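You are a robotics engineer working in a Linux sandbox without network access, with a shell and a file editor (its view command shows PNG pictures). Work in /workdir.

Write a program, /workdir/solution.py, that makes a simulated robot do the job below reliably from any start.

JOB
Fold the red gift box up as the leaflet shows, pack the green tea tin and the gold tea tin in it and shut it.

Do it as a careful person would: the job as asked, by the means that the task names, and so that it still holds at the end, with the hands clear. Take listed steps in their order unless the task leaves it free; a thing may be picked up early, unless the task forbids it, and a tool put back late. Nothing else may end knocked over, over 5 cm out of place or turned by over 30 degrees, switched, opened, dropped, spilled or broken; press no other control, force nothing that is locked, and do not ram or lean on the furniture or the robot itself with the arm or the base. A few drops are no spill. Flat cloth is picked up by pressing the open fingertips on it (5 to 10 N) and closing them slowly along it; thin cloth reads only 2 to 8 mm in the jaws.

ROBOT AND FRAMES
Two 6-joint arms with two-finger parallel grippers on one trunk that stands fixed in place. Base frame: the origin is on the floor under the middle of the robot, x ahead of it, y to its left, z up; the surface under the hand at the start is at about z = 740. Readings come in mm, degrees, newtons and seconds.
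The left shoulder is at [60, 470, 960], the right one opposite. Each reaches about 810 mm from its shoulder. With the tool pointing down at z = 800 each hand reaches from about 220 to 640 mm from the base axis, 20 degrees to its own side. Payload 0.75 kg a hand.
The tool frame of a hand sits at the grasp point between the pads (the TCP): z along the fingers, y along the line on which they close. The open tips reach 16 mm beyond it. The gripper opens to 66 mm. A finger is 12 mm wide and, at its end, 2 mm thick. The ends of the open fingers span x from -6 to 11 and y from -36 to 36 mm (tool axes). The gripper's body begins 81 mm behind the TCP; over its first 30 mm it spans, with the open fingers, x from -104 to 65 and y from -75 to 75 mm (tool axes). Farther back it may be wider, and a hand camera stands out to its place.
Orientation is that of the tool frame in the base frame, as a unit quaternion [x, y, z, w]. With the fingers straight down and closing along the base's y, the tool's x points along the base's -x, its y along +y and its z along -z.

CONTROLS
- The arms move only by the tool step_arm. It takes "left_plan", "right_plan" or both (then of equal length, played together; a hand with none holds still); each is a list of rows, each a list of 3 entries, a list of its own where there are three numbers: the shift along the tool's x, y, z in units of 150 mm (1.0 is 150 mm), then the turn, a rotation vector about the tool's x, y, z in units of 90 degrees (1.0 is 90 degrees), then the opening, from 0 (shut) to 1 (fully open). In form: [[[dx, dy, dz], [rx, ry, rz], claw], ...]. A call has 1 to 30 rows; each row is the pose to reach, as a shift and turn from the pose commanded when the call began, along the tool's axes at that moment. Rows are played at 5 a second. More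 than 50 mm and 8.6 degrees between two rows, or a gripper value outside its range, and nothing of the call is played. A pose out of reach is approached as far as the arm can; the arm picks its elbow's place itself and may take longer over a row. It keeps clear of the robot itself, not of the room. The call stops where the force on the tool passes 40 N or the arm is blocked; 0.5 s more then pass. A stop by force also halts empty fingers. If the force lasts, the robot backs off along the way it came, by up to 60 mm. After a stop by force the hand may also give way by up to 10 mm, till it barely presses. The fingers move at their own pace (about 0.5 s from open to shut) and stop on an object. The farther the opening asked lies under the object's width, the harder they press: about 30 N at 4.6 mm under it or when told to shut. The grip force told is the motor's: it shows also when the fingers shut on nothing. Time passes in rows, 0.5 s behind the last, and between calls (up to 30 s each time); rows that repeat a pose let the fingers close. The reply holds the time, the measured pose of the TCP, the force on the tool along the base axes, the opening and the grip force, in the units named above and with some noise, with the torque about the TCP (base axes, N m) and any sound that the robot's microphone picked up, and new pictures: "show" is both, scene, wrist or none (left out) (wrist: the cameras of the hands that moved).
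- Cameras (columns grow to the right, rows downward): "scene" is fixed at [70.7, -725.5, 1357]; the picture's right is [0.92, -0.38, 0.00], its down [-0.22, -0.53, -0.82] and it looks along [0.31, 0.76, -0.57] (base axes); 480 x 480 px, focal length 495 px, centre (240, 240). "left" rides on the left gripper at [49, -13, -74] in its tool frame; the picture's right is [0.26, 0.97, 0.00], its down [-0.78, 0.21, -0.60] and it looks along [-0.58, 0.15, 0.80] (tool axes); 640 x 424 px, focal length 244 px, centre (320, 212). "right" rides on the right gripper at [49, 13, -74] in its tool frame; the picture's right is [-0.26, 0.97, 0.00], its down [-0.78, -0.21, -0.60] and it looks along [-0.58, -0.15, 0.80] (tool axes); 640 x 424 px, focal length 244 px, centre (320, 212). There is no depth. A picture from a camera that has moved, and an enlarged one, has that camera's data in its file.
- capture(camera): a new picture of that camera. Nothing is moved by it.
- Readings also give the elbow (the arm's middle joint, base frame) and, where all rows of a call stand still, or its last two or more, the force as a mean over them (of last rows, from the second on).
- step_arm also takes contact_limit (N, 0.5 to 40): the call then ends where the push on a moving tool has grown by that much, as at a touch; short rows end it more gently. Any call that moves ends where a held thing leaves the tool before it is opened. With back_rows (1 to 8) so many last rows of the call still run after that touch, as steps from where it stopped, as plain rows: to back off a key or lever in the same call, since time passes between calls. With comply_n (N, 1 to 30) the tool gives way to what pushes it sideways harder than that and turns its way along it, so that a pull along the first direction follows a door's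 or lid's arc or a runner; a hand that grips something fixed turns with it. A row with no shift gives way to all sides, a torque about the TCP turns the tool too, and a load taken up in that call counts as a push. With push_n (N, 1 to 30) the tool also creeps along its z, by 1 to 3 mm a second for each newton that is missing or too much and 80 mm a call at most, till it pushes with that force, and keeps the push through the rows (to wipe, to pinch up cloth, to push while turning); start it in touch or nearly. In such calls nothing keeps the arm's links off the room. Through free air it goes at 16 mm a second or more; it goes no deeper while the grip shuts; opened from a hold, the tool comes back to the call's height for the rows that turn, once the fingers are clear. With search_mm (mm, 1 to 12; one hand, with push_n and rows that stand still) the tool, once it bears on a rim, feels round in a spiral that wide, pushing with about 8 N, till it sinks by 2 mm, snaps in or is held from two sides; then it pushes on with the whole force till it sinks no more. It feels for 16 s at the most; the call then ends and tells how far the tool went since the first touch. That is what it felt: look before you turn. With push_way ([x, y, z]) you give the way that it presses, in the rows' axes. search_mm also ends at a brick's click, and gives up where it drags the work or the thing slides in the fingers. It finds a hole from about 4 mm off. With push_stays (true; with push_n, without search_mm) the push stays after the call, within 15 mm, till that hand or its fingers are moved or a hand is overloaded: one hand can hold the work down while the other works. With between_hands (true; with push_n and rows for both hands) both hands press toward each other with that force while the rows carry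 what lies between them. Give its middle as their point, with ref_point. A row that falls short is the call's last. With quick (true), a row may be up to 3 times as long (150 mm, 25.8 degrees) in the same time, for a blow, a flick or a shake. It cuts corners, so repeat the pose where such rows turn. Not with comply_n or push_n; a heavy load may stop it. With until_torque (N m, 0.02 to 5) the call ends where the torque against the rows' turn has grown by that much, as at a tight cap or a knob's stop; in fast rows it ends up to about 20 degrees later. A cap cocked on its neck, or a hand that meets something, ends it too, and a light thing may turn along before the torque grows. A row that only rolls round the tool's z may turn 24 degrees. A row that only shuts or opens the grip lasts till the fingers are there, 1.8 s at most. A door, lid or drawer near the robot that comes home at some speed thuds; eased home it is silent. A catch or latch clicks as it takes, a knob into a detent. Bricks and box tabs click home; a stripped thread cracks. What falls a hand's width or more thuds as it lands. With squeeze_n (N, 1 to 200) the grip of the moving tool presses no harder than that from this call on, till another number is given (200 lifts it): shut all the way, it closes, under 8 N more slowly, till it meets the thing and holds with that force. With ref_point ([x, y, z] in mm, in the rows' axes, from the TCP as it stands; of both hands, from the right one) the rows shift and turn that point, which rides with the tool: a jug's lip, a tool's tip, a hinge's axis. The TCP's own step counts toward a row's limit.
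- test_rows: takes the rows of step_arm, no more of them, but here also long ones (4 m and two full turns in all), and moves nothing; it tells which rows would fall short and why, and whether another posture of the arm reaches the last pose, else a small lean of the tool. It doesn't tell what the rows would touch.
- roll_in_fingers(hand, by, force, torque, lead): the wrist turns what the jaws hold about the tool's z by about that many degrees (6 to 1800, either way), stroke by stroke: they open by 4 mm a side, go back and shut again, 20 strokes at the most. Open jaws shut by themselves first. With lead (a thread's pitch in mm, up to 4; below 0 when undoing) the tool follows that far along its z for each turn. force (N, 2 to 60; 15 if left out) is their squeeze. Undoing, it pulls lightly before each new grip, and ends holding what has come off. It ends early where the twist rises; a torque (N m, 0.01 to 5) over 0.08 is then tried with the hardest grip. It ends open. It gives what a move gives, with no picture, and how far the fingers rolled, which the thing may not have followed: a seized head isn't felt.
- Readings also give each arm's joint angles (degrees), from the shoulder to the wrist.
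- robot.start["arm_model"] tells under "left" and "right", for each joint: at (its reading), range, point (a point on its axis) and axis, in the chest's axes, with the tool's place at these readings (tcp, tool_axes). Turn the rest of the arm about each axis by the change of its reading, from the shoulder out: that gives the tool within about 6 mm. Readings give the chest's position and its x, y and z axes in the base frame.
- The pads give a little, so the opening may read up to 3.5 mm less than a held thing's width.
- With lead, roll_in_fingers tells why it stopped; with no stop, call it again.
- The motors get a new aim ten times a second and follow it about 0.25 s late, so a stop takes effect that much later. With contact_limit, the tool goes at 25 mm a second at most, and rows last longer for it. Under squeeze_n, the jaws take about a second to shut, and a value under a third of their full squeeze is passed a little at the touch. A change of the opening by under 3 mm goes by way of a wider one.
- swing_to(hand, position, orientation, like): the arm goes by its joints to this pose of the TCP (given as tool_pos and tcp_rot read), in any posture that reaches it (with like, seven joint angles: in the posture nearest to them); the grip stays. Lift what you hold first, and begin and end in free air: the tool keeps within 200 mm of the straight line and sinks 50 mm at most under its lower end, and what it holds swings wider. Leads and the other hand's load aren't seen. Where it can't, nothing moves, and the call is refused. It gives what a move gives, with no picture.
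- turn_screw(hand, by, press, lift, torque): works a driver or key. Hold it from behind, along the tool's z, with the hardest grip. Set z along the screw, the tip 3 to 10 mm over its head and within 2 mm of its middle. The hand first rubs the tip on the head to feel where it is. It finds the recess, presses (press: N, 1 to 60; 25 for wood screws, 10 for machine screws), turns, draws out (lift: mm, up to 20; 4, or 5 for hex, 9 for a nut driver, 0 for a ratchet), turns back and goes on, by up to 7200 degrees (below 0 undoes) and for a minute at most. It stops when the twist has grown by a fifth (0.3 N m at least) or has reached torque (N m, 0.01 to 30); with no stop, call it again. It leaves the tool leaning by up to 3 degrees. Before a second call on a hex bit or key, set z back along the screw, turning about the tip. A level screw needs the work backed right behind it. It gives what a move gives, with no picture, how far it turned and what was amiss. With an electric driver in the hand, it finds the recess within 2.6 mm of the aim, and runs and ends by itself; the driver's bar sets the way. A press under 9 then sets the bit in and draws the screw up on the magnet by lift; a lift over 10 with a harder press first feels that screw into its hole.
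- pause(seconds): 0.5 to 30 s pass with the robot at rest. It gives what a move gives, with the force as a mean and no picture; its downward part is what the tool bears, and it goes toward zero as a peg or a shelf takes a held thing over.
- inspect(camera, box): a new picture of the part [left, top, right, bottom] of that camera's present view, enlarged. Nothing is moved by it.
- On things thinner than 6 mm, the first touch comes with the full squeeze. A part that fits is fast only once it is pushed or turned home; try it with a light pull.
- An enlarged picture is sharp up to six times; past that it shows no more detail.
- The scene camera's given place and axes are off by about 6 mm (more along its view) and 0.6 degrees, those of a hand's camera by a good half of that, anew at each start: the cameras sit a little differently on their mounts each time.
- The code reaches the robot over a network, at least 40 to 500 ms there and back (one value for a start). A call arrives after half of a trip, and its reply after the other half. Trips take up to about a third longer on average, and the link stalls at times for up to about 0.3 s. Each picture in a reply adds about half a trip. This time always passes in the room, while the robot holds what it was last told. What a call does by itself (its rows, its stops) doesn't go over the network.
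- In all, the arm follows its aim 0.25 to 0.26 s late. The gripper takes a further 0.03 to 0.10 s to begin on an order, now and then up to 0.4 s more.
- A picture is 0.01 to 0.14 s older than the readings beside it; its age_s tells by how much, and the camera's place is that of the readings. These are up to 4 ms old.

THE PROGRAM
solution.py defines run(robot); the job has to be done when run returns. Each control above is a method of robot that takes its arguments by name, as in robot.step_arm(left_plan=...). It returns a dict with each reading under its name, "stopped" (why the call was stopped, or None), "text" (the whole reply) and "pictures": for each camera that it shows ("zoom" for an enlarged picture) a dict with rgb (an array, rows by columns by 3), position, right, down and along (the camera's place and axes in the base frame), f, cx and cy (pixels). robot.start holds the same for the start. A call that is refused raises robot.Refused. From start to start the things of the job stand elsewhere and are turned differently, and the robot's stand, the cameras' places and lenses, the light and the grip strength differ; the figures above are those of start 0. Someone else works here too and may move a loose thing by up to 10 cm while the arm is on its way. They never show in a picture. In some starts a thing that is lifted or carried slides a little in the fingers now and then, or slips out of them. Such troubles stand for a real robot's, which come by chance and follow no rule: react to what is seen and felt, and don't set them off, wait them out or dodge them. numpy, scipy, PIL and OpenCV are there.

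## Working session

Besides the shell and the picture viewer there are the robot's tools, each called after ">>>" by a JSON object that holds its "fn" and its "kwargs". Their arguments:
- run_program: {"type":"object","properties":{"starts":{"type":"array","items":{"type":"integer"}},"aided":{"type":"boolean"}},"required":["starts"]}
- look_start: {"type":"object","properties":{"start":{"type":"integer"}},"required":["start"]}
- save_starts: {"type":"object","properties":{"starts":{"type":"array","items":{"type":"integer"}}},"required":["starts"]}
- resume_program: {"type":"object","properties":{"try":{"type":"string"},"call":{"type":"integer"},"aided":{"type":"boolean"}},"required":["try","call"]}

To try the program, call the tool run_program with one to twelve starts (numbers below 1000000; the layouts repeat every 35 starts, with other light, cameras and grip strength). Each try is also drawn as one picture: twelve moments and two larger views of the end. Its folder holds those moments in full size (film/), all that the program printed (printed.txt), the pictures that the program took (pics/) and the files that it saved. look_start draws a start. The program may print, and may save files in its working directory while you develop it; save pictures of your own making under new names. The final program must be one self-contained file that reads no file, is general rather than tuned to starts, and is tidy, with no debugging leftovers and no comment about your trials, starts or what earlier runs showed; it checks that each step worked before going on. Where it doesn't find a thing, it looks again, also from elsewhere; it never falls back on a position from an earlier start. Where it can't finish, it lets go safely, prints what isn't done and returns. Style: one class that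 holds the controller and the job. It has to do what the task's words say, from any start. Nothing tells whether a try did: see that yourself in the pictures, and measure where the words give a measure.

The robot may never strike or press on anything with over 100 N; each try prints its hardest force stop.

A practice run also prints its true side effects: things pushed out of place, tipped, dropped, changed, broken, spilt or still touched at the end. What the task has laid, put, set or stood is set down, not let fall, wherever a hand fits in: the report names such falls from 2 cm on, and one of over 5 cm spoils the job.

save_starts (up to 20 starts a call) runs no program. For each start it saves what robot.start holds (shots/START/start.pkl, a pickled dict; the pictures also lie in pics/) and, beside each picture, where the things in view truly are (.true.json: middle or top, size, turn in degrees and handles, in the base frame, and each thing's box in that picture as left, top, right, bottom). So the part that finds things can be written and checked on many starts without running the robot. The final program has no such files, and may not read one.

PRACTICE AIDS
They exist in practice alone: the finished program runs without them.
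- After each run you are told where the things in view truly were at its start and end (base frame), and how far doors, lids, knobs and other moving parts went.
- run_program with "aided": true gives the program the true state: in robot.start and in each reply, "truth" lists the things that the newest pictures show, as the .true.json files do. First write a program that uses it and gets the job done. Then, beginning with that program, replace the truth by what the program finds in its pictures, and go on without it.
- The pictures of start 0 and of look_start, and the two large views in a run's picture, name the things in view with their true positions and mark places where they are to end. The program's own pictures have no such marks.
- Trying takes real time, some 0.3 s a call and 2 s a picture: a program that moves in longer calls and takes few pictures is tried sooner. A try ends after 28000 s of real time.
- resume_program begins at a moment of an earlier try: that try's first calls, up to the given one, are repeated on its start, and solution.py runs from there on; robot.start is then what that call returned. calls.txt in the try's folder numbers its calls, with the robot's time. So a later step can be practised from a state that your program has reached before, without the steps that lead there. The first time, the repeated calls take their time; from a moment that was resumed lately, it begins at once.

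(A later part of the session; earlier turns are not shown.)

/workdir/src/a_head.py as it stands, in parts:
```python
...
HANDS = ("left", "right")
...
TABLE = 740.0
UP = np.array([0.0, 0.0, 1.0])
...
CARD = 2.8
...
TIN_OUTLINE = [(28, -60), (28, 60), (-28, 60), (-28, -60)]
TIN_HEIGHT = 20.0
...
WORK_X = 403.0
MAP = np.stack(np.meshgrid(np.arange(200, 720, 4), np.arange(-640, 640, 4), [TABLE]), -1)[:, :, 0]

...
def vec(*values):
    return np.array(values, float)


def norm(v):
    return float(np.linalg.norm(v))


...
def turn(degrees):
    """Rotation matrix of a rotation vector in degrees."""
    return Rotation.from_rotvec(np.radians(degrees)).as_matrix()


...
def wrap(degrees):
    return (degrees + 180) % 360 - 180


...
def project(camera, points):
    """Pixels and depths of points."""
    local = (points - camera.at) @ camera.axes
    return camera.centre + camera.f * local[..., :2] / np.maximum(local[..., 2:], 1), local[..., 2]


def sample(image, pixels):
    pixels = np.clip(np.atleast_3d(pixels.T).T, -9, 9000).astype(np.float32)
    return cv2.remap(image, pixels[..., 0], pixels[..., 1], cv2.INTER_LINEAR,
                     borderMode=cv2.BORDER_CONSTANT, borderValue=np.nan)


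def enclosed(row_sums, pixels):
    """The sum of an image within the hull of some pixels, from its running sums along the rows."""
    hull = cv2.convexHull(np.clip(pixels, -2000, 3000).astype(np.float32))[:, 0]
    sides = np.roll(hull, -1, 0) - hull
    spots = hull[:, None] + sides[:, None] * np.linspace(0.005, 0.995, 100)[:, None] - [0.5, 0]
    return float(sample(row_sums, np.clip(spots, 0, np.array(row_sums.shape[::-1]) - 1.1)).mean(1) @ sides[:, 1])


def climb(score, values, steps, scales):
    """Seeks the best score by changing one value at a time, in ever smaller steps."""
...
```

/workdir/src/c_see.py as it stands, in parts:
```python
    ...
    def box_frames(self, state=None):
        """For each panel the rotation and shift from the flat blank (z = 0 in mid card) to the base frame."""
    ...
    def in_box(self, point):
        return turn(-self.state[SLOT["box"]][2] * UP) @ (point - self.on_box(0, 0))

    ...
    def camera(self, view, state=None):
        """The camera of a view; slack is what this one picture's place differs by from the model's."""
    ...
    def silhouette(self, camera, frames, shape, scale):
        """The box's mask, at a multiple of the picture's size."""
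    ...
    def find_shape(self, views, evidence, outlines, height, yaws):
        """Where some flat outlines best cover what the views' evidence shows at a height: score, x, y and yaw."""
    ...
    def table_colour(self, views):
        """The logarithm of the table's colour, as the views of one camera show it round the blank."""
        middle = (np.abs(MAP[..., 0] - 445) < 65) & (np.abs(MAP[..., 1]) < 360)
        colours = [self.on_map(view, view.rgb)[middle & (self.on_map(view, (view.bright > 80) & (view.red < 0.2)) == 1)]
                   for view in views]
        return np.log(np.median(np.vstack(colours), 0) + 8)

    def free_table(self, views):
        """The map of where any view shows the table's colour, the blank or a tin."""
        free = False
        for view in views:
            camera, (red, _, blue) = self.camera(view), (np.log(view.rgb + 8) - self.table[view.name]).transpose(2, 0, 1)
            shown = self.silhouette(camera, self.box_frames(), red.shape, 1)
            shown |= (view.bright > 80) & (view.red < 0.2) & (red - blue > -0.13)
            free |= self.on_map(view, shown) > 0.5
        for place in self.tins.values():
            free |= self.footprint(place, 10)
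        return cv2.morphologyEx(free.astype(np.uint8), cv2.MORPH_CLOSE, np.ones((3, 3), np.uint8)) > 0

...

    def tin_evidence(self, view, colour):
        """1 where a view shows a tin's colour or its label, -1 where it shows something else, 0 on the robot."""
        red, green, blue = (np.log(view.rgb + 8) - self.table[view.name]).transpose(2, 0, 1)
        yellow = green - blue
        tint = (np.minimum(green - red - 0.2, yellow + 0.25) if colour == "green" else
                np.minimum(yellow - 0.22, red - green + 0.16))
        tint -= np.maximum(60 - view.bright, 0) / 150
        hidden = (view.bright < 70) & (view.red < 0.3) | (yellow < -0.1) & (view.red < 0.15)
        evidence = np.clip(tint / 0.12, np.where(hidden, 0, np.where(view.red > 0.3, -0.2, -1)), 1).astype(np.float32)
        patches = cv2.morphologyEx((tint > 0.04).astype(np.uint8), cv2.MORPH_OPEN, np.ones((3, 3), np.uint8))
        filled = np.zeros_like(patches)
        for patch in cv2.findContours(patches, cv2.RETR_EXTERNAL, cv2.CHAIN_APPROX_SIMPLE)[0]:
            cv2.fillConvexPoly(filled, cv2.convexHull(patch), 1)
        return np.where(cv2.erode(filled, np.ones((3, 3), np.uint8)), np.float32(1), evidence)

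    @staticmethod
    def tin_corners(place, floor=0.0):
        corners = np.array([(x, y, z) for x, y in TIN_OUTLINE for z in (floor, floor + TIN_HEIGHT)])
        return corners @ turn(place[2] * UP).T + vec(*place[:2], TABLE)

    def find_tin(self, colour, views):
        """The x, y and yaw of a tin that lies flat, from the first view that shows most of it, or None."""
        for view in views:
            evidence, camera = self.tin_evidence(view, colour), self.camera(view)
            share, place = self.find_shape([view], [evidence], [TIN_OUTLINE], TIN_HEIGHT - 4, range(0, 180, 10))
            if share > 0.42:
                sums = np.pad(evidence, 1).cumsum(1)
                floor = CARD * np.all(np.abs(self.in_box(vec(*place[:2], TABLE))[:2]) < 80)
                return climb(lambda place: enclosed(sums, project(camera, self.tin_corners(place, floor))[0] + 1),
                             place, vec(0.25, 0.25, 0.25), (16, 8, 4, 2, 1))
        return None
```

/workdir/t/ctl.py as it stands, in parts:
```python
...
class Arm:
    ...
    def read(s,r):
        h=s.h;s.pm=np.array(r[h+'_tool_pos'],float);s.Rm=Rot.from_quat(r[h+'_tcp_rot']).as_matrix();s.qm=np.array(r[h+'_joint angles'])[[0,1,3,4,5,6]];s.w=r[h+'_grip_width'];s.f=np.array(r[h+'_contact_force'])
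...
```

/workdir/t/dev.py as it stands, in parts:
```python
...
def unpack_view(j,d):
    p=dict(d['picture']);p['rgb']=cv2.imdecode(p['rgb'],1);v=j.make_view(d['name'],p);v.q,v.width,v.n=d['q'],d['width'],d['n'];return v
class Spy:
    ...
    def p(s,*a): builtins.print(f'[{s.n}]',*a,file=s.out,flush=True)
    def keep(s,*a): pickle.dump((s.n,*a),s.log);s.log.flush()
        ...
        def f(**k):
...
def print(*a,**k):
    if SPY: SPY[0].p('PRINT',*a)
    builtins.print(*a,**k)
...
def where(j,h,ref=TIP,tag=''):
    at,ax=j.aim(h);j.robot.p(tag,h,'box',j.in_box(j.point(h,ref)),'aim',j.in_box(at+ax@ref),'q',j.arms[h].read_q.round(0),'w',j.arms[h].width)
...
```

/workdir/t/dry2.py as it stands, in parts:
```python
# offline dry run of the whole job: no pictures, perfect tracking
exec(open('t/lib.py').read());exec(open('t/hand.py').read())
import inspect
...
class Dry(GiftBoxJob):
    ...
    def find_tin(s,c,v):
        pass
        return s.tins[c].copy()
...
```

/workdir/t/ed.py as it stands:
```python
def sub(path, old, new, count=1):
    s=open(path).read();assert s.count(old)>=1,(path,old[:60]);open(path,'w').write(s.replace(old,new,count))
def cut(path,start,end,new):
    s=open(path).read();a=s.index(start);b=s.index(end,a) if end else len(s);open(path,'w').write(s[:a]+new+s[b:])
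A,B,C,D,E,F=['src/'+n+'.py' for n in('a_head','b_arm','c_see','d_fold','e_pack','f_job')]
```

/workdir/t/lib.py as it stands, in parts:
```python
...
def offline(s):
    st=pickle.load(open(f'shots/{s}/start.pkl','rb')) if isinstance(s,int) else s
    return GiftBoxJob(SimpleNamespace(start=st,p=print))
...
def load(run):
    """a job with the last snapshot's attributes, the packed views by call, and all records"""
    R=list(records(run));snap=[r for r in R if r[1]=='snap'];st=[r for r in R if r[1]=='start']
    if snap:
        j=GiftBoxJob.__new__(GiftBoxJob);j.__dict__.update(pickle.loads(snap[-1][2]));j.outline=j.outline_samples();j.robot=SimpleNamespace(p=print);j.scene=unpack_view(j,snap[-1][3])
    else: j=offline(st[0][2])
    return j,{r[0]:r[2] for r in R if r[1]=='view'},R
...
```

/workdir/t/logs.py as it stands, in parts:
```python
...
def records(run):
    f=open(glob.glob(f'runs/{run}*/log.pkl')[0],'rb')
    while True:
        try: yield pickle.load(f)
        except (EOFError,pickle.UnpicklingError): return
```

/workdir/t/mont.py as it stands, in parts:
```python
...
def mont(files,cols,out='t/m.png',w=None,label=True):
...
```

```bash
cd /workdir; for s in 0 15; do echo == $s; sed -n '/SNAP pack the gold tin #0/,/#1/p' runs/062_start$s/out.txt | cut -c1-150 | head -30; done; grep TIN runs/062_start24/out.txt; for s in 1 2 34 32 7; do grep "TIN" runs/062_start$s/out.txt | tail -2; done; cat t/logs.py; cat t/mont.py
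```

```text
== 0
[277] SNAP pack the gold tin #0 t=770
[279]    TIN gold [458.0, -337.0, 750.0] 90.0 0 err [ 2.5 -1.   0.5] 
[281]    TIN gold [458.0, -337.0, 750.0] 90.0 0 err [-0.2 -1.   0. ] 
[295]    T [401.0, 1.0, 180.0, 0] s+=89 s-=91 fe+=90 fe-=90 front=90 top=82 inner=97 lid=25 w+=99 w-=100 flap=60 | err [ 1.3 -1.6 -0.4] 
[295]    TIN gold [369.0, -3.0, 753.0] -180.0 0 err [-11.   -2.   -7.5] TIN MISS
[295]    TIN green [440.0, -3.0, 753.0] 2.0 0 err [ 1.2 -5.5  0.2] 
[300]    T [401.0, 1.0, 180.0, 0] s+=89 s-=91 fe+=90 fe-=90 front=90 top=82 inner=97 lid=25 w+=99 w-=100 flap=60 | err [ 1.  -1.1 -0.4] 
[300] SNAP pack the gold tin #1 t=831
== 15
[263] SNAP pack the gold tin #0 t=753
[265]    TIN gold [546.0, -278.0, 750.0] 144.0 0 err [ 2.  -1.  -0.8] 
[267]    TIN gold [546.0, -278.0, 750.0] 144.0 0 err [ 1.8 -1.8 -2. ] 
[281]    T [398.0, 2.0, 179.0, 0] s+=90 s-=90 fe+=90 fe-=90 front=90 top=82 inner=98 lid=25 w+=99 w-=100 flap=60 | err [ 4.2 -2.3  0.1] 
[281]    TIN gold [367.0, 0.0, 753.0] -179.0 0 err [-13.   0. -11.] TIN MISS
[281]    TIN green [438.0, 6.0, 753.0] -177.0 0 err [ 5. -6.  1.] 
[286]    T [398.0, 2.0, 179.0, 0] s+=90 s-=90 fe+=90 fe-=90 front=90 top=82 inner=98 lid=25 w+=99 w-=100 flap=60 | err [ 3.5 -1.8 -0.1] 
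[286] SNAP pack the gold tin #1 t=815
[12]    TIN green [434.0, 468.0, 750.0] 15.0 0 err [-2.5  0.  -0.5] 
[12]    TIN gold [358.0, -303.0, 750.0] 85.0 0 err None TIN MISS
[15]    TIN gold [358.0, -303.0, 750.0] 85.0 0 err None TIN MISS
[18]    TIN gold [358.0, -303.0, 750.0] 85.0 0 err None TIN MISS
[21]    TIN gold [358.0, -303.0, 750.0] 85.0 0 err None TIN MISS
[24]    TIN gold [358.0, -303.0, 750.0] 85.0 0 err None TIN MISS
[293]    TIN green [434.0, -4.0, 753.0] 180.0 0 err [ 7.  -3.   2.2] 
[293]    TIN gold [362.0, -12.0, 753.0] 179.0 0 err [ 5.  -2.2  1.2] 
[286]    TIN green [435.0, 11.0, 753.0] 2.0 0 err [  5.5 -16.8   0.5] TIN MISS
[286]    TIN gold [365.0, 1.0, 753.0] 0.0 0 err [  3.  -13.5   0.2] TIN MISS
[288]    TIN green [436.0, -3.0, 753.0] 0.0 0 err [ 6.  -8.8  0.2] 
[288]    TIN gold [365.0, 0.0, 753.0] -179.0 0 err [ 4.5 -8.2  1.8] 
[324]    TIN green [432.0, 2.0, 753.0] 2.0 0 err [ 7.2 -6.2  0.5] 
[324]    TIN gold [361.0, 4.0, 753.0] 180.0 0 err [-2.2 -6.  -3.8] 
[290]    TIN gold [430.0, -3.0, 753.0] -179.0 0 err [7.5 2.2 3.2] 
[290]    TIN green [359.0, 6.0, 753.0] -2.0 0 err [7.  3.  0.8] 
import pickle,glob
def records(run):
    f=open(glob.glob(f'runs/{run}*/log.pkl')[0],'rb')
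    while True:
        try: yield pickle.load(f)
        except (EOFError,pickle.UnpicklingError): return
import sys,numpy as np
from PIL import Image, ImageDraw
def mont(files,cols,out='t/m.png',w=None,label=True):
    ims=[Image.open(f).convert('RGB') if isinstance(f,str) else Image.fromarray(f) for f in files]
    if w: ims=[i.resize((w,int(i.height*w/i.width)),Image.LANCZOS) for i in ims]
    W=max(i.width for i in ims);H=max(i.height for i in ims)
    rows=(len(ims)+cols-1)//cols
    M=Image.new('RGB',(W*cols,H*rows))
    for k,i in enumerate(ims):
        if label and isinstance(files[k],str): ImageDraw.Draw(i).text((3,3),files[k].split('/')[-1],fill=(0,255,255))
        M.paste(i,(k%cols*W,k//cols*H))
    M.save(out)
if __name__=='__main__':
    mont(sys.argv[3:],int(sys.argv[1]),w=int(sys.argv[2]) or None)
```

```bash
cd /workdir; cat > t/tv.py <<'EOF'
# tv.py RUN:CALL:colour ... : picture, evidence and fit of a tin
exec(open('t/lib.py').read())
ims=[]
for a in sys.argv[1:]:
    run,n,c=a.split(':');j,V,R=load(run);n=int(n)
    r=[r for r in R if r[1]=='tin' and r[2]==c and n in r[3]][0];j.state=r[4].copy();v=unpack_view(j,V[n])
    im=np.ascontiguousarray(v.picture['rgb']).copy();ev=j.tin_evidence(v,c);f=j.find_tin(c,[v])
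    e=np.repeat(((ev+1)*127).astype('u1')[...,None],3,2).copy()
    t=r[5];print(a,f,t and t['centre'],t and t['yaw'])
    if f is not None:
        H=cv2.convexHull(project(j.camera(v),j.tin_corners(f,CARD))[0].astype('i4'));cv2.polylines(e,[H],True,(255,0,0));cv2.polylines(im,[H],True,(0,255,255))
    ims+=[im,e]
mont(ims,2,w=560)
EOF
python3 t/tv.py 062_start15:279:gold 2>&1 | tail -1; python3 - <<'EOF'
exec(open('t/lib.py').read())
for r in ('062_start15','062_start0','062_start24'):
    print([(x[2],x[3]) for x in records(r) if x[1]=='tin'][:22])
EOF
```

```text
IndexError: list index out of range
[('green', [11, 12]), ('gold', [11, 12]), ('green', [14, 15]), ('gold', [17]), ('gold', [19]), ('gold', [26]), ('green', [235]), ('green', [237]), ('green', [249]), ('gold', [265]), ('gold', [267]), ('gold', [280]), ('green', [280]), ('gold', [288]), ('gold', [293]), ('gold', [295]), ('gold', [300]), ('gold', [302]), ('gold', [304]), ('gold', [309]), ('gold', [311]), ('gold', [313])]
[('green', [11, 12]), ('gold', [11, 12]), ('green', [14, 15]), ('gold', [17]), ('gold', [19]), ('gold', [26]), ('green', [235]), ('green', [237]), ('green', [239]), ('green', [241, 242]), ('green', [244, 245]), ('green', [248]), ('green', [251]), ('green', [263]), ('gold', [279]), ('gold', [281]), ('gold', [294]), ('green', [294]), ('gold', [302]), ('gold', [307]), ('gold', [309]), ('gold', [311])]
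[('green', [11, 12]), ('gold', [11, 12]), ('gold', [14, 15]), ('gold', [17, 18]), ('gold', [20, 21]), ('gold', [23, 24])]
```

```bash
cd /workdir; python3 t/tv.py 062_start15:280:gold 062_start0:294:gold 062_start24:12:gold
```

```text
062_start15:280:gold [354.   -1.  170.8] [367.0, 0.0, 753.0] -179.0
062_start0:294:gold [358.5  -4.8 173.5] [369.0, -3.0, 753.0] -180.0
062_start24:12:gold None [358.0, -303.0, 750.0] 85.0
```

View /workdir/t/m.png

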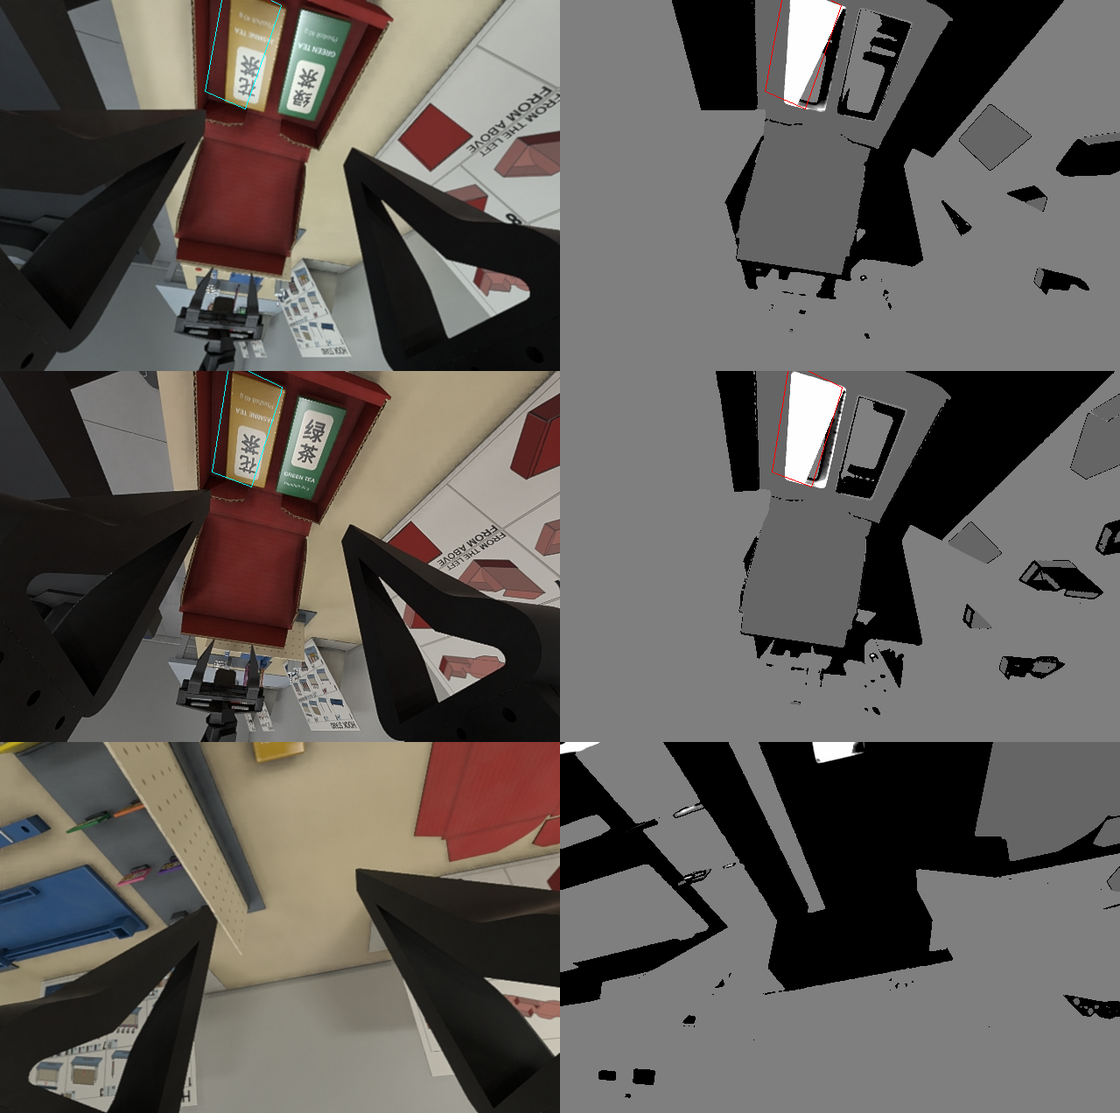

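```bash
cd /workdir; python3 t/tv.py 062_start24:15:gold 062_start24:21:gold 062_start21:317:gold
```

```text
062_start24:15:gold None [358.0, -303.0, 750.0] 85.0
062_start24:21:gold None [358.0, -303.0, 750.0] 85.0Traceback (most recent call last):
  File "/workdir/t/tv.py", line 6, in <module>
    r=[r for r in R if r[1]=='tin' and r[2]==c and n in r[3]][0];j.state=r[4].copy();v=unpack_view(j,V[n])
      ~~~~~~~~~~~~~~~~~~~~~~~~~~~~~~~~~~~~~~~~~~~~~~~~~~~~~~~^^^
IndexError: list index out of range
```

View /workdir/t/m.png

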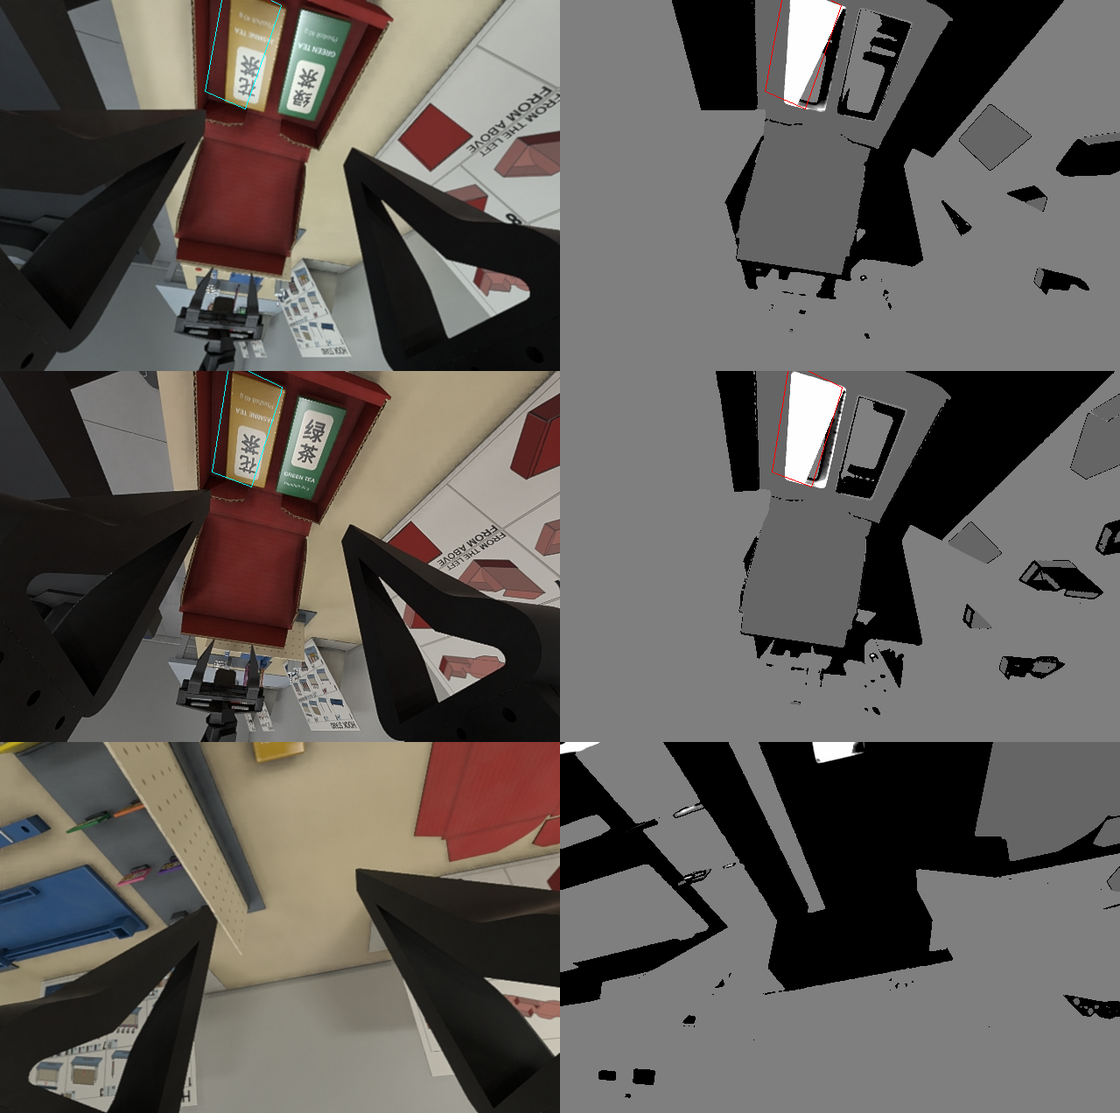

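```bash
cd /workdir; python3 t/tv.py 062_start24:15:gold 062_start21:318:gold 062_start21:326:gold
```

```text
062_start24:15:gold None [358.0, -303.0, 750.0] 85.0
062_start21:318:gold [310.8 -51.2 121.5] [313.0, -7.0, 753.0] 180.0
062_start21:326:gold None [313.0, -7.0, 753.0] 180.0
```

View /workdir/t/m.png

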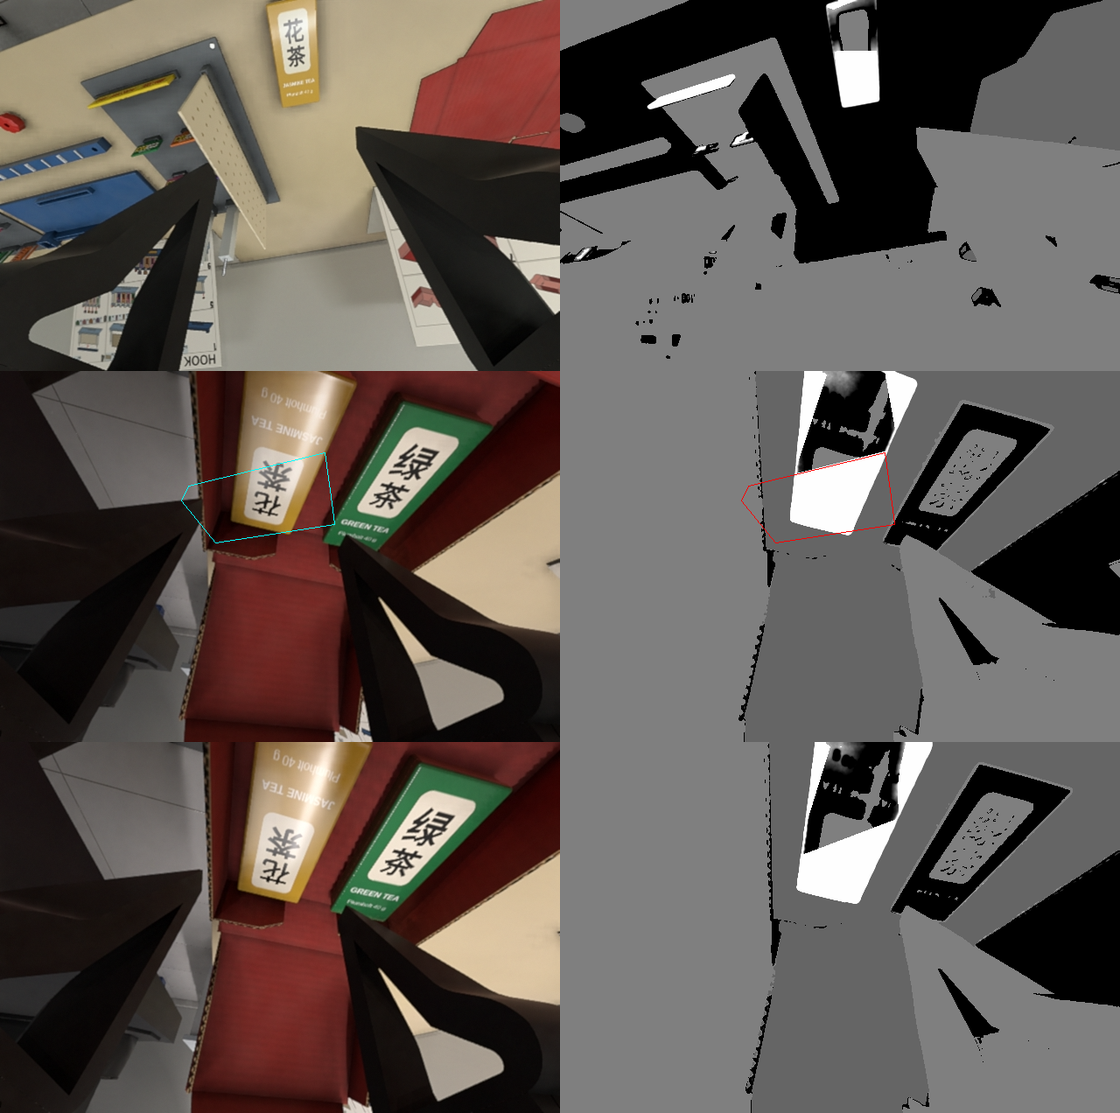

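```bash
cd /workdir; cat > t/tset.py <<'EOF'
exec(open('t/lib.py').read())
out=[]
for d in sorted(glob.glob('runs/*/log.pkl')):
    run=d.split('/')[1]
    if int(run[:3])<50: continue
    try: j,V,R=load(run)
    except Exception as e: print(run,'skip',e);continue
    T=[r for r in R if r[1]=='tin']
    if not T or not any(r[1]=='start' for r in R): continue
    if not getattr(j,'table',None) or not isinstance(j.table,dict):
        j.state=T[0][4].copy();j.table={h:j.table_colour([unpack_view(j,V[n]) for n in sorted(V) if n<10 and V[n]['name']==h]) for h in HANDS}
    k=0
    for r in T:
        for n in r[3]:
            if r[5] and V[n]['name'] in HANDS: out.append(dict(run=run,n=n,colour=r[2],state=r[4],truth=r[5],view=V[n],table=j.table,arms=j.arms));k+=1
    print(run,k,end='; ')
pickle.dump(out,open('t/tset.pkl','wb'));print(len(out))
EOF
python3 t/tset.py
```

```text
050_start4 skip list index out of range
051_start4 skip list index out of range
052_start0 20; 052_start1 14; 052_start4 20; 052_start7 20; 053_start0 8; 053_start4 14; 053_start7 10; 055_start0 8; 055_start1 19; 055_start13 13; 055_start16 8; 055_start4 11; 055_start7 15; 058_start0 8; 058_start1 15; 058_start16 8; 058_start7 8; 059_start1 17; 059_start2 21; 059_start20 21; 059_start22 15; 059_start25 16; 059_start32 10; 059_start8 15; 059_start9 15; 062_start0 71; 062_start1 82; 062_start15 82; 062_start2 12; 062_start21 60; 062_start24 12; 062_start32 18; 062_start34 14; 062_start7 16; 062_start8 40; 756
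```

```bash
cd /workdir; cat > t/tt.py <<'EOF'
exec(open('t/lib.py').read())
S=pickle.load(open('t/tset.pkl','rb'))
j=offline(0)
def prep(r):
    j.arms=r['arms'];j.state=r['state'].copy();j.table=r['table'];return unpack_view(j,r['view'])
def seen_share(r,v):
    t=r['truth'];P=np.array([(x,y,20) for x in np.linspace(-26,26,6) for y in np.linspace(-58,58,12)])@turn(t['yaw']*UP).T+vec(*t['centre'][:2],740)
    px,d=project(j.camera(v),P);b=sample(v.bright,px).ravel();rd=sample(v.red,px).ravel();return np.mean((d>0)&(b>60)&(rd<0.3))
def test(f,name,sel=None):
    miss=[];bad=[];false=[];E=[];sh=[]
    for k,r in enumerate(S):
        if sel and not sel(r): continue
        v=prep(r);t=r['truth']
        if t['tilt']>5: continue
        s=seen_share(r,v);p=f(r['colour'],v);tag=f"{r['run']}:{r['n']}:{r['colour']}"
        if p is None:
            if s>0.7: miss.append(tag+f'({s:.2f})')
            continue
        d=vec(*(p[:2]-t['centre'][:2]),wrap(2*(p[2]-t['yaw']))/2)
        if norm(d[:2])>45: false.append(tag)
        elif norm(d[:2])>18 or abs(d[2])>4: bad.append(tag+str(d.round()))
        else: E.append(d)
    E=np.array(E);print(name,'n',len(E),'rms',np.sqrt((E**2).mean(0)).round(2),'\n miss',len(miss),miss[:8],'\n bad',len(bad),bad[:12],'\n false',len(false),false[:8],flush=True)
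def new(colour,view,neg=0.25,thr=0.22,share=0.5,margin=20):
    red, green, blue = (np.log(view.rgb + 8) - j.table[view.name]).transpose(2, 0, 1)
    yellow = green - blue
    tint = (np.minimum(green - red - 0.2, yellow + 0.25) if colour == "green" else np.minimum(yellow - thr, red - green + 0.16))
    tint -= np.maximum(60 - view.bright, 0) / 150
    hidden = (view.bright < 70) & (view.red < 0.3) | (yellow < -0.1) & (view.red < 0.15)
    ev=np.clip(tint/0.12,np.where(hidden,0,-neg),1).astype('f4');cam=j.camera(view)
    s0,place=j.find_shape([view],[ev],[TIN_OUTLINE],TIN_HEIGHT-4,range(0,180,10))
    C=j.tin_corners(place);C=C+ (np.sign((C-C.mean(0))@turn(place[2]*UP))*[margin,margin,0])@turn(place[2]*UP).T
    near=np.zeros(ev.shape,'u1');cv2.fillConvexPoly(near,cv2.convexHull(np.clip(project(cam,C)[0],-3000,3000).astype('i4')),1)
    pts=cv2.findNonZero(near&cv2.morphologyEx((tint>0.04).astype('u1'),cv2.MORPH_OPEN,np.ones((3,3),'u1')))
    if pts is None or s0<0.12: return None
    filled=np.zeros_like(near);cv2.fillConvexPoly(filled,cv2.convexHull(pts),1)
    ev=np.clip(tint / 0.12, np.where(hidden, 0, np.where(view.red > 0.3, -0.2, -1)), 1).astype(np.float32)
    ev=np.where(cv2.erode(filled,np.ones((3,3),'u1')),np.float32(1),ev)
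    s1,place=j.find_shape([view],[ev],[TIN_OUTLINE],TIN_HEIGHT-4,range(0,180,10))
    new.s=(s0,s1)
    if s1<share: return None
    sums=np.pad(ev,1).cumsum(1);floor=CARD*np.all(np.abs(j.in_box(vec(*place[:2],TABLE))[:2])<80)
    return climb(lambda p:enclosed(sums,project(cam,j.tin_corners(p,floor))[0]+1),place,vec(.25,.25,.25),(16,8,4,2,1))
if __name__=='__main__':
    if sys.argv[1]=='old': test(lambda c,v:j.find_tin(c,[v]),'old')
    else: test(partial(new,**eval(sys.argv[1])),sys.argv[1])
EOF
time (python3 t/tt.py old > t/o1.txt & python3 t/tt.py "{}" > t/o2.txt; wait); cat t/o1.txt t/o2.txt
```

```text
old n 465 rms [4.8 3.9 0.9] 
 miss 11 ['052_start4:16:gold(0.86)', '055_start16:13:gold(1.00)', '058_start16:13:gold(1.00)', '062_start1:370:gold(0.72)', '062_start1:372:gold(0.72)', '062_start15:370:gold(0.72)', '062_start15:372:gold(0.72)', '062_start2:15:gold(0.99)'] 
 bad 40 ['053_start4:227:green[ -2. -34.   1.]', '059_start2:293:green[ 3. 28.  3.]', '059_start20:293:green[ 3. 28.  3.]', '059_start9:265:gold[-4.  3.  4.]', '062_start0:294:gold[-10.  -2.  -6.]', '062_start0:327:gold[ 16. -12. -24.]', '062_start0:331:gold[ 17. -18. -26.]', '062_start0:335:gold[ 18. -18. -27.]', '062_start0:339:gold[ 18. -19. -26.]', '062_start0:343:gold[ 16. -18. -28.]', '062_start0:368:gold[ 8. -3. -5.]', '062_start0:380:gold[ 16.  -6. -10.]'] 
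 false 1 ['062_start21:322:gold']
{} n 486 rms [4.8 3.9 0.9] 
 miss 8 ['052_start4:16:gold(0.86)', '059_start25:298:gold(0.96)', '062_start1:280:gold(0.83)', '062_start1:372:gold(0.72)', '062_start15:280:gold(0.83)', '062_start15:372:gold(0.72)', '062_start21:285:gold(0.92)', '062_start21:328:gold(0.92)'] 
 bad 10 ['053_start4:227:green[ -2. -34.   1.]', '059_start9:265:gold[-4.  3.  4.]', '062_start0:380:gold[ 16.  -6. -10.]', '062_start0:402:gold[27. -4.  1.]', '062_start1:343:gold[20. -2. -1.]', '062_start1:370:gold[ -7. -12.  18.]', '062_start15:343:gold[20. -2. -1.]', '062_start15:370:gold[ -7. -12.  18.]', '062_start8:306:gold[ 1.  2. -8.]', '062_start8:361:green[9. 0. 4.]'] 
 false 1 ['062_start21:318:gold']
real	2m21.614s
user	3m56.527s
sys	0m2.765s
```

```bash
cd /workdir; sed -i "s|f=open(glob.glob(f'runs/{run}\*/log.pkl')\[0\],'rb')|f=open(sorted(glob.glob(f'runs/{run}*/log.pkl'),key=len)[0],'rb')|" t/logs.py; python3 t/tset.py | tail -c 20; cat > t/tw.py <<'EOF'
import sys;A=sys.argv[1:];__name__='x'
exec(open('t/tt.py').read())
ims=[]
for r in S:
    if f"{r['run']}:{r['n']}:{r['colour']}" in A:
        v=prep(r);p=new(r['colour'],v);print(r['run'],r['n'],p,getattr(new,'s',0))
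        red, green, blue = (np.log(v.rgb + 8) - j.table[v.name]).transpose(2, 0, 1)
        t=r['truth'];px=project(j.camera(v),j.tin_corners(vec(*t['centre'][:2],t['yaw'])))[0];m=np.clip(px.mean(0),[110,110],[530,314]).astype(int);w=np.s_[m[1]-110:m[1]+110,m[0]-110:m[0]+110]
        g=lambda a:np.repeat(np.clip(128+a*300,0,255).astype('u1')[w][...,None],3,2)
        ims+=[v.picture['rgb'][w],g(green-blue),g(red-green),g(green)]
mont(ims,4)
EOF
python3 t/tw.py 062_start15:280:gold 062_start21:285:gold 052_start4:16:gold 062_start21:318:gold 062_start8:306:gold
```

```text
 062_start8 40; 679
052_start4 16 None 0
062_start15 280 None 0
062_start21 285 None 0
062_start21 318 [314.2 -57.8   0. ] (np.float32(0.13321991), np.float32(0.5824074))
062_start8 306 [364.   -5.2 170.5] (np.float32(0.29406816), np.float32(0.767651))
```

View /workdir/t/m.png

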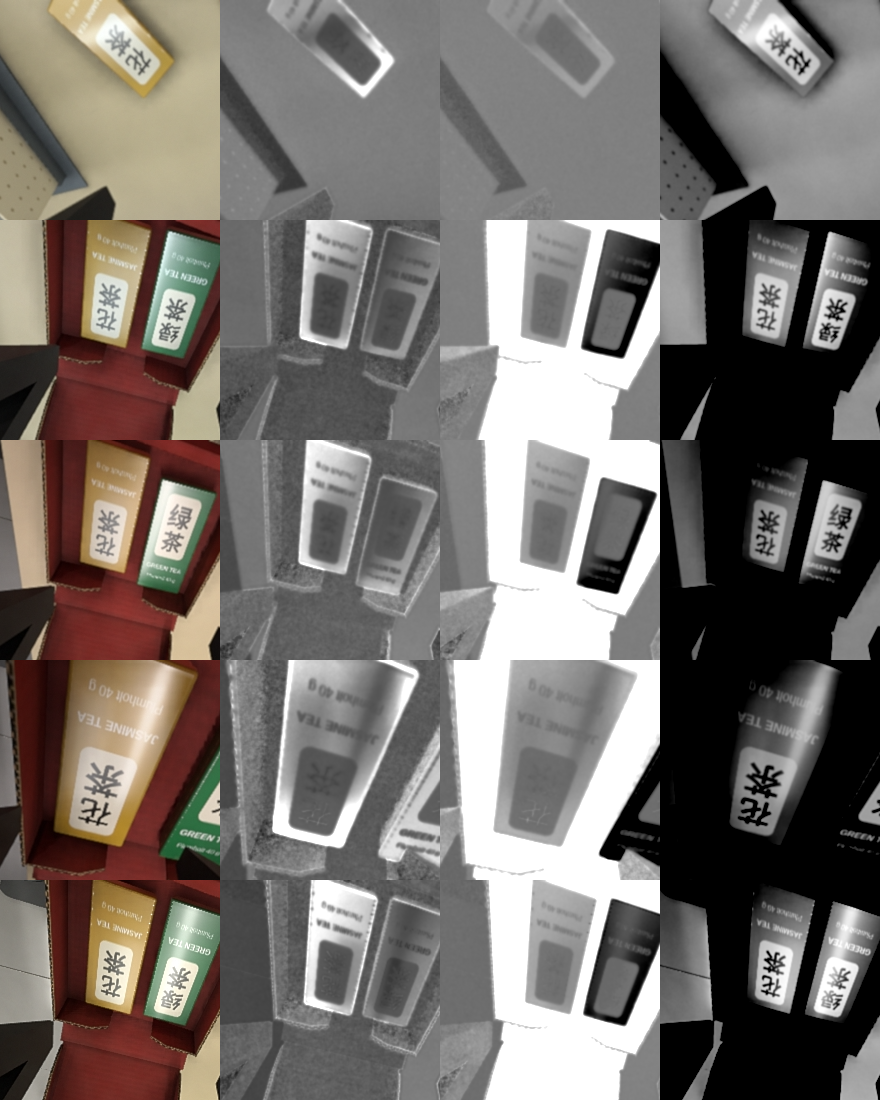

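```bash
cd /workdir; python3 - <<'EOF'
s=open('t/tt.py').read()
s=s.replace('''else np.minimum(yellow - thr, red - green + 0.16))''','''else np.min([yellow - thr, (red-blue-rb)*0.7, red - green + 0.1, 0.55-red+green],0))''').replace('thr=0.22,','thr=0.06,rb=0.12,')
open('t/tt.py','w').write(s)
EOF
time (python3 t/tt.py "{}" > t/o1.txt & python3 t/tt.py "dict(thr=0.03,rb=0.08,margin=15)" > t/o2.txt; wait); cat t/o1.txt t/o2.txt
```

```text
{} n 446 rms [4.6 3.9 1. ] 
 miss 1 ['062_start21:328:gold(0.92)'] 
 bad 19 ['053_start4:227:green[ -2. -34.   1.]', '062_start0:375:gold[-4. -0. -8.]', '062_start0:384:gold[-6. -5. -8.]', '062_start0:402:gold[15.  4. -9.]', '062_start0:404:gold[-2. -1. -7.]', '062_start0:411:gold[-5.  0. -8.]', '062_start0:413:gold[-3. -0. -6.]', '062_start15:295:gold[  0.   0. -12.]', '062_start15:343:gold[11.  3. -8.]', '062_start15:345:gold[ 2. -1. -6.]', '062_start21:316:gold[-1. -2. -7.]', '062_start21:358:gold[ 8.  8. -4.]'] 
 false 0 []
dict(thr=0.03,rb=0.08,margin=15) n 444 rms [4.6 3.9 1. ] 
 miss 0 [] 
 bad 23 ['053_start4:227:green[ -2. -34.   1.]', '062_start0:361:gold[-4. -1. -4.]', '062_start0:373:gold[-4. -1. -7.]', '062_start0:375:gold[-5. -0. -8.]', '062_start0:402:gold[20. -2. -6.]', '062_start0:404:gold[-2. -1. -7.]', '062_start0:411:gold[-5.  0. -9.]', '062_start0:413:gold[-5. -1. -5.]', '062_start0:427:gold[-3. -1. -5.]', '062_start15:313:gold[ 2. -1. -5.]', '062_start15:343:gold[10.  8. -8.]', '062_start15:345:gold[-1.  1. -7.]'] 
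 false 0 []
real	2m3.543s
user	3m56.404s
sys	0m3.272s
```

```bash
cd /workdir; python3 - <<'EOF'
s=open('t/tt.py').read()
a=s.index("    pts=cv2.findNonZero");b=s.index("    if pts is None")
s=s[:a]+'''    _,lab=cv2.connectedComponents(near&cv2.morphologyEx((tint>0.04).astype('u1'),cv2.MORPH_OPEN,np.ones((3,3),'u1')))
    core=np.zeros(ev.shape,'u1');cv2.fillConvexPoly(core,cv2.convexHull(np.clip(project(cam,j.tin_corners(place))[0],-3000,3000).astype('i4')),1)
    ins=np.bincount(lab[core>0],minlength=lab.max()+1);keep=ins>part*np.bincount(lab.ravel());keep[0]=False
    pts=cv2.findNonZero(keep[lab].astype('u1'))
'''+s[b:]
s=s.replace('margin=20','margin=20,part=0.4')
open('t/tt.py','w').write(s)
EOF
time (python3 t/tt.py "{}" > t/o1.txt & python3 t/tt.py "dict(thr=0.03,rb=0.08,margin=30)" > t/o2.txt; wait); cat t/o1.txt t/o2.txt
```

```text
{} n 457 rms [4.7 3.9 0.8] 
 miss 1 ['062_start21:328:gold(0.92)'] 
 bad 8 ['053_start4:227:green[ -2. -34.   1.]', '062_start0:380:gold[ 9. -3. -8.]', '062_start0:402:gold[24. -3. -1.]', '062_start15:313:gold[11. -3. -8.]', '062_start15:343:gold[18. -2. -1.]', '062_start15:372:gold[ 0. -8.  6.]', '062_start32:323:gold[-6. -6.  8.]', '062_start8:361:green[9. 0. 4.]'] 
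 false 0 []
dict(thr=0.03,rb=0.08,margin=30) n 461 rms [4.7 3.9 0.9] 
 miss 0 [] 
 bad 6 ['053_start4:227:green[ -2. -34.   1.]', '062_start0:380:gold[ 6. -3. -6.]', '062_start0:402:gold[23. -3. -2.]', '062_start21:328:gold[ 0. -7.  5.]', '062_start32:323:gold[-1. -7.  6.]', '062_start8:361:green[9. 0. 4.]'] 
 false 0 []
real	2m2.792s
user	3m58.797s
sys	0m2.014s
```

```bash
cd /workdir; sed -i 's/thr=0.06,rb=0.12,/thr=0.03,rb=0.08,/; s/margin=20,part/margin=30,part/' t/tt.py; sed -i 's/    new.s=(s0,s1)/    new.s=(s0,s1);new.ev=ev/' t/tt.py; cat > t/tw.py <<'EOF'
import sys;A=sys.argv[1:];__name__='x'
exec(open('t/tt.py').read())
ims=[]
for r in S:
    if f"{r['run']}:{r['n']}:{r['colour']}" in A:
        v=prep(r);p=new(r['colour'],v);print(r['run'],r['n'],p,getattr(new,'s',0))
        t=r['truth'];px=project(j.camera(v),j.tin_corners(vec(*t['centre'][:2],t['yaw'])))[0];m=np.clip(px.mean(0),[130,130],[510,294]).astype(int);w=np.s_[m[1]-130:m[1]+130,m[0]-130:m[0]+130]
        e=np.repeat(((new.ev+1)*127).astype('u1')[...,None],3,2).copy();im=v.picture['rgb'].copy()
        H=cv2.convexHull(project(j.camera(v),j.tin_corners(p,CARD))[0].astype('i4'));cv2.polylines(e,[H],True,(255,0,0));cv2.polylines(im,[H],True,(0,255,255))
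        ims+=[im[w],e[w]]
mont(ims,4)
EOF
python3 t/tw.py 062_start32:323:gold 053_start4:227:green 062_start0:380:gold 062_start0:402:gold
```

```text
053_start4 227 [430.  -30.5 177.8] (np.float32(0.2412959), np.float32(0.5267592))
062_start0 380 [311.5 -15.8 173.5] (np.float32(0.37847158), np.float32(0.8675975))
062_start0 402 [372.  -18.   -1.5] (np.float32(0.33934557), np.float32(0.69389063))
062_start32 323 [360.   -3.    5.5] (np.float32(0.2621361), np.float32(0.76278883))
```

View /workdir/t/m.png

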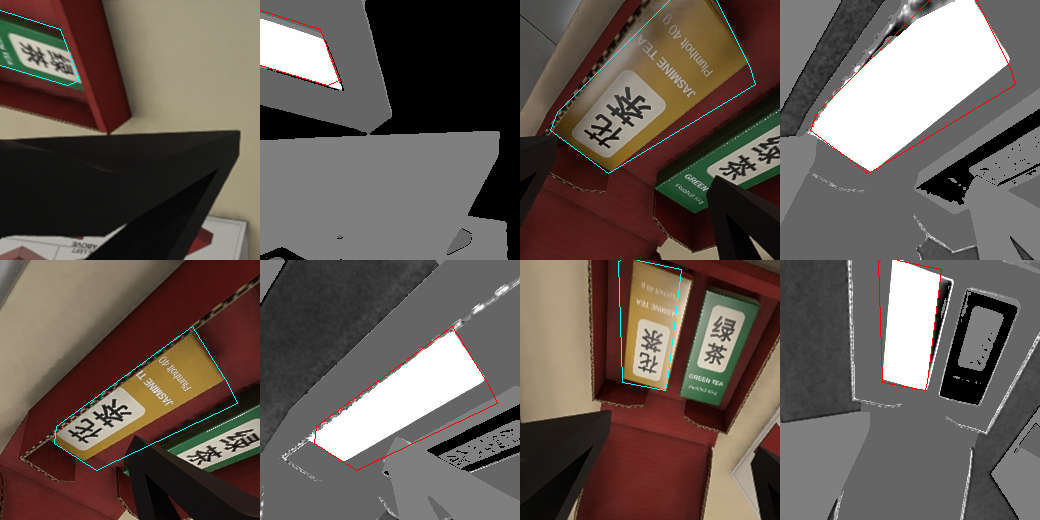

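```bash
cd /workdir; cat > t/e1.py <<'EOF'
exec(open('t/ed.py').read())
s=open(C).read();s=s[:s.index('    def tin_evidence')]+'''    def tin_evidence(self, view, colour):
        """1 where a view shows a tin's colour, below 0 on table and card, 0 on the robot and on what is in the box."""
        red, green, blue = (np.log(view.rgb + 8) - self.table[view.name]).transpose(2, 0, 1)
        yellow, warm, card = green - blue, red - green, view.red > 0.3
        tint = np.min([-warm - 0.2, yellow + 0.25] if colour == "green" else
                      [yellow - 0.03, 0.7 * (warm + yellow - 0.08), warm + 0.1, 0.55 - warm], 0)
        tint -= np.maximum(60 - view.bright, 0) / 150
        boxed = self.silhouette(self.camera(view), self.box_frames(), card.shape, 1) > 0
        unknown = (view.bright < 70) | (yellow < -0.1) & (view.red < 0.15) | boxed
        return np.clip(tint / 0.12, np.where(card, -0.25, np.where(unknown, 0, -1)), 1).astype(np.float32)

    @staticmethod
    def tin_corners(place, floor=0.0, margin=0.0):
        corners = [(x, y, z) for x, y in TIN_OUTLINE + margin * np.sign(TIN_OUTLINE) for z in (0, TIN_HEIGHT)]
        return corners @ turn(place[2] * UP).T + vec(*place[:2], TABLE + floor)

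    def find_tin(self, colour, views):
        """The x, y and yaw of a tin that lies flat, from the first view that shows most of it, or None.

        Its label and the glare on it lack its colour, so the hull of the coloured patches stands for it.
        """
        for view in views:
            evidence, camera = self.tin_evidence(view, colour), self.camera(view)
            search = partial(self.find_shape, [view], outlines=[TIN_OUTLINE], height=TIN_HEIGHT - 4,
                             yaws=range(0, 180, 10))
            share, place = search([np.maximum(evidence, -0.25)])
            core, near = (hull_mask(project(camera, self.tin_corners(place, 0, margin))[0], evidence.shape)
                          for margin in (0, 30))
            tinted = cv2.morphologyEx(near * (evidence > 0.33), cv2.MORPH_OPEN, KERNEL)
            count, patches = cv2.connectedComponents(tinted)
            own = np.bincount(patches[core > 0], minlength=count) > 0.4 * np.bincount(patches.ravel())
            pixels = np.argwhere(own[patches] * tinted)[:, ::-1]
            if share < 0.12 or not len(pixels):
                continue
            evidence[cv2.erode(hull_mask(pixels, evidence.shape), KERNEL) > 0] = 1
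            share, place = search([evidence])
            if share > 0.5:
                sums, floor = np.pad(evidence, 1).cumsum(1), CARD * self.in_tray(place)
                return climb(lambda place: enclosed(sums, project(camera, self.tin_corners(place, floor))[0] + 1),
                             place, vec(0.25, 0.25, 0.25), (16, 8, 4, 2, 1))
        return None

    def in_tray(self, place):
        return bool(np.all(np.abs(self.in_box(vec(*place[:2], TABLE))[:2]) < 80))
'''
open(C,'w').write(s)
sub(C,"cv2.MORPH_CLOSE, np.ones((3, 3), np.uint8))","cv2.MORPH_CLOSE, KERNEL)")
sub(A,"MAP = np.stack","KERNEL = np.ones((3, 3), np.uint8)\nMAP = np.stack")
sub(A,"def enclosed(row_sums",'''def hull_mask(pixels, shape):
    hull = cv2.convexHull(np.clip(pixels, -3000, 3000).astype(np.int32).copy())
    return cv2.fillConvexPoly(np.zeros(shape, np.uint8), hull, 1)


def enclosed(row_sums''')
EOF
python3 t/e1.py; time python3 t/tt.py old
```

```text
old n 465 rms [4.7 3.8 0.8] 
 miss 0 [] 
 bad 2 ['053_start4:227:green[  0. -32.  -2.]', '062_start0:402:gold[23. -3. -2.]'] 
 false 0 []
real	2m23.877s
user	2m14.019s
sys	0m3.663s
```

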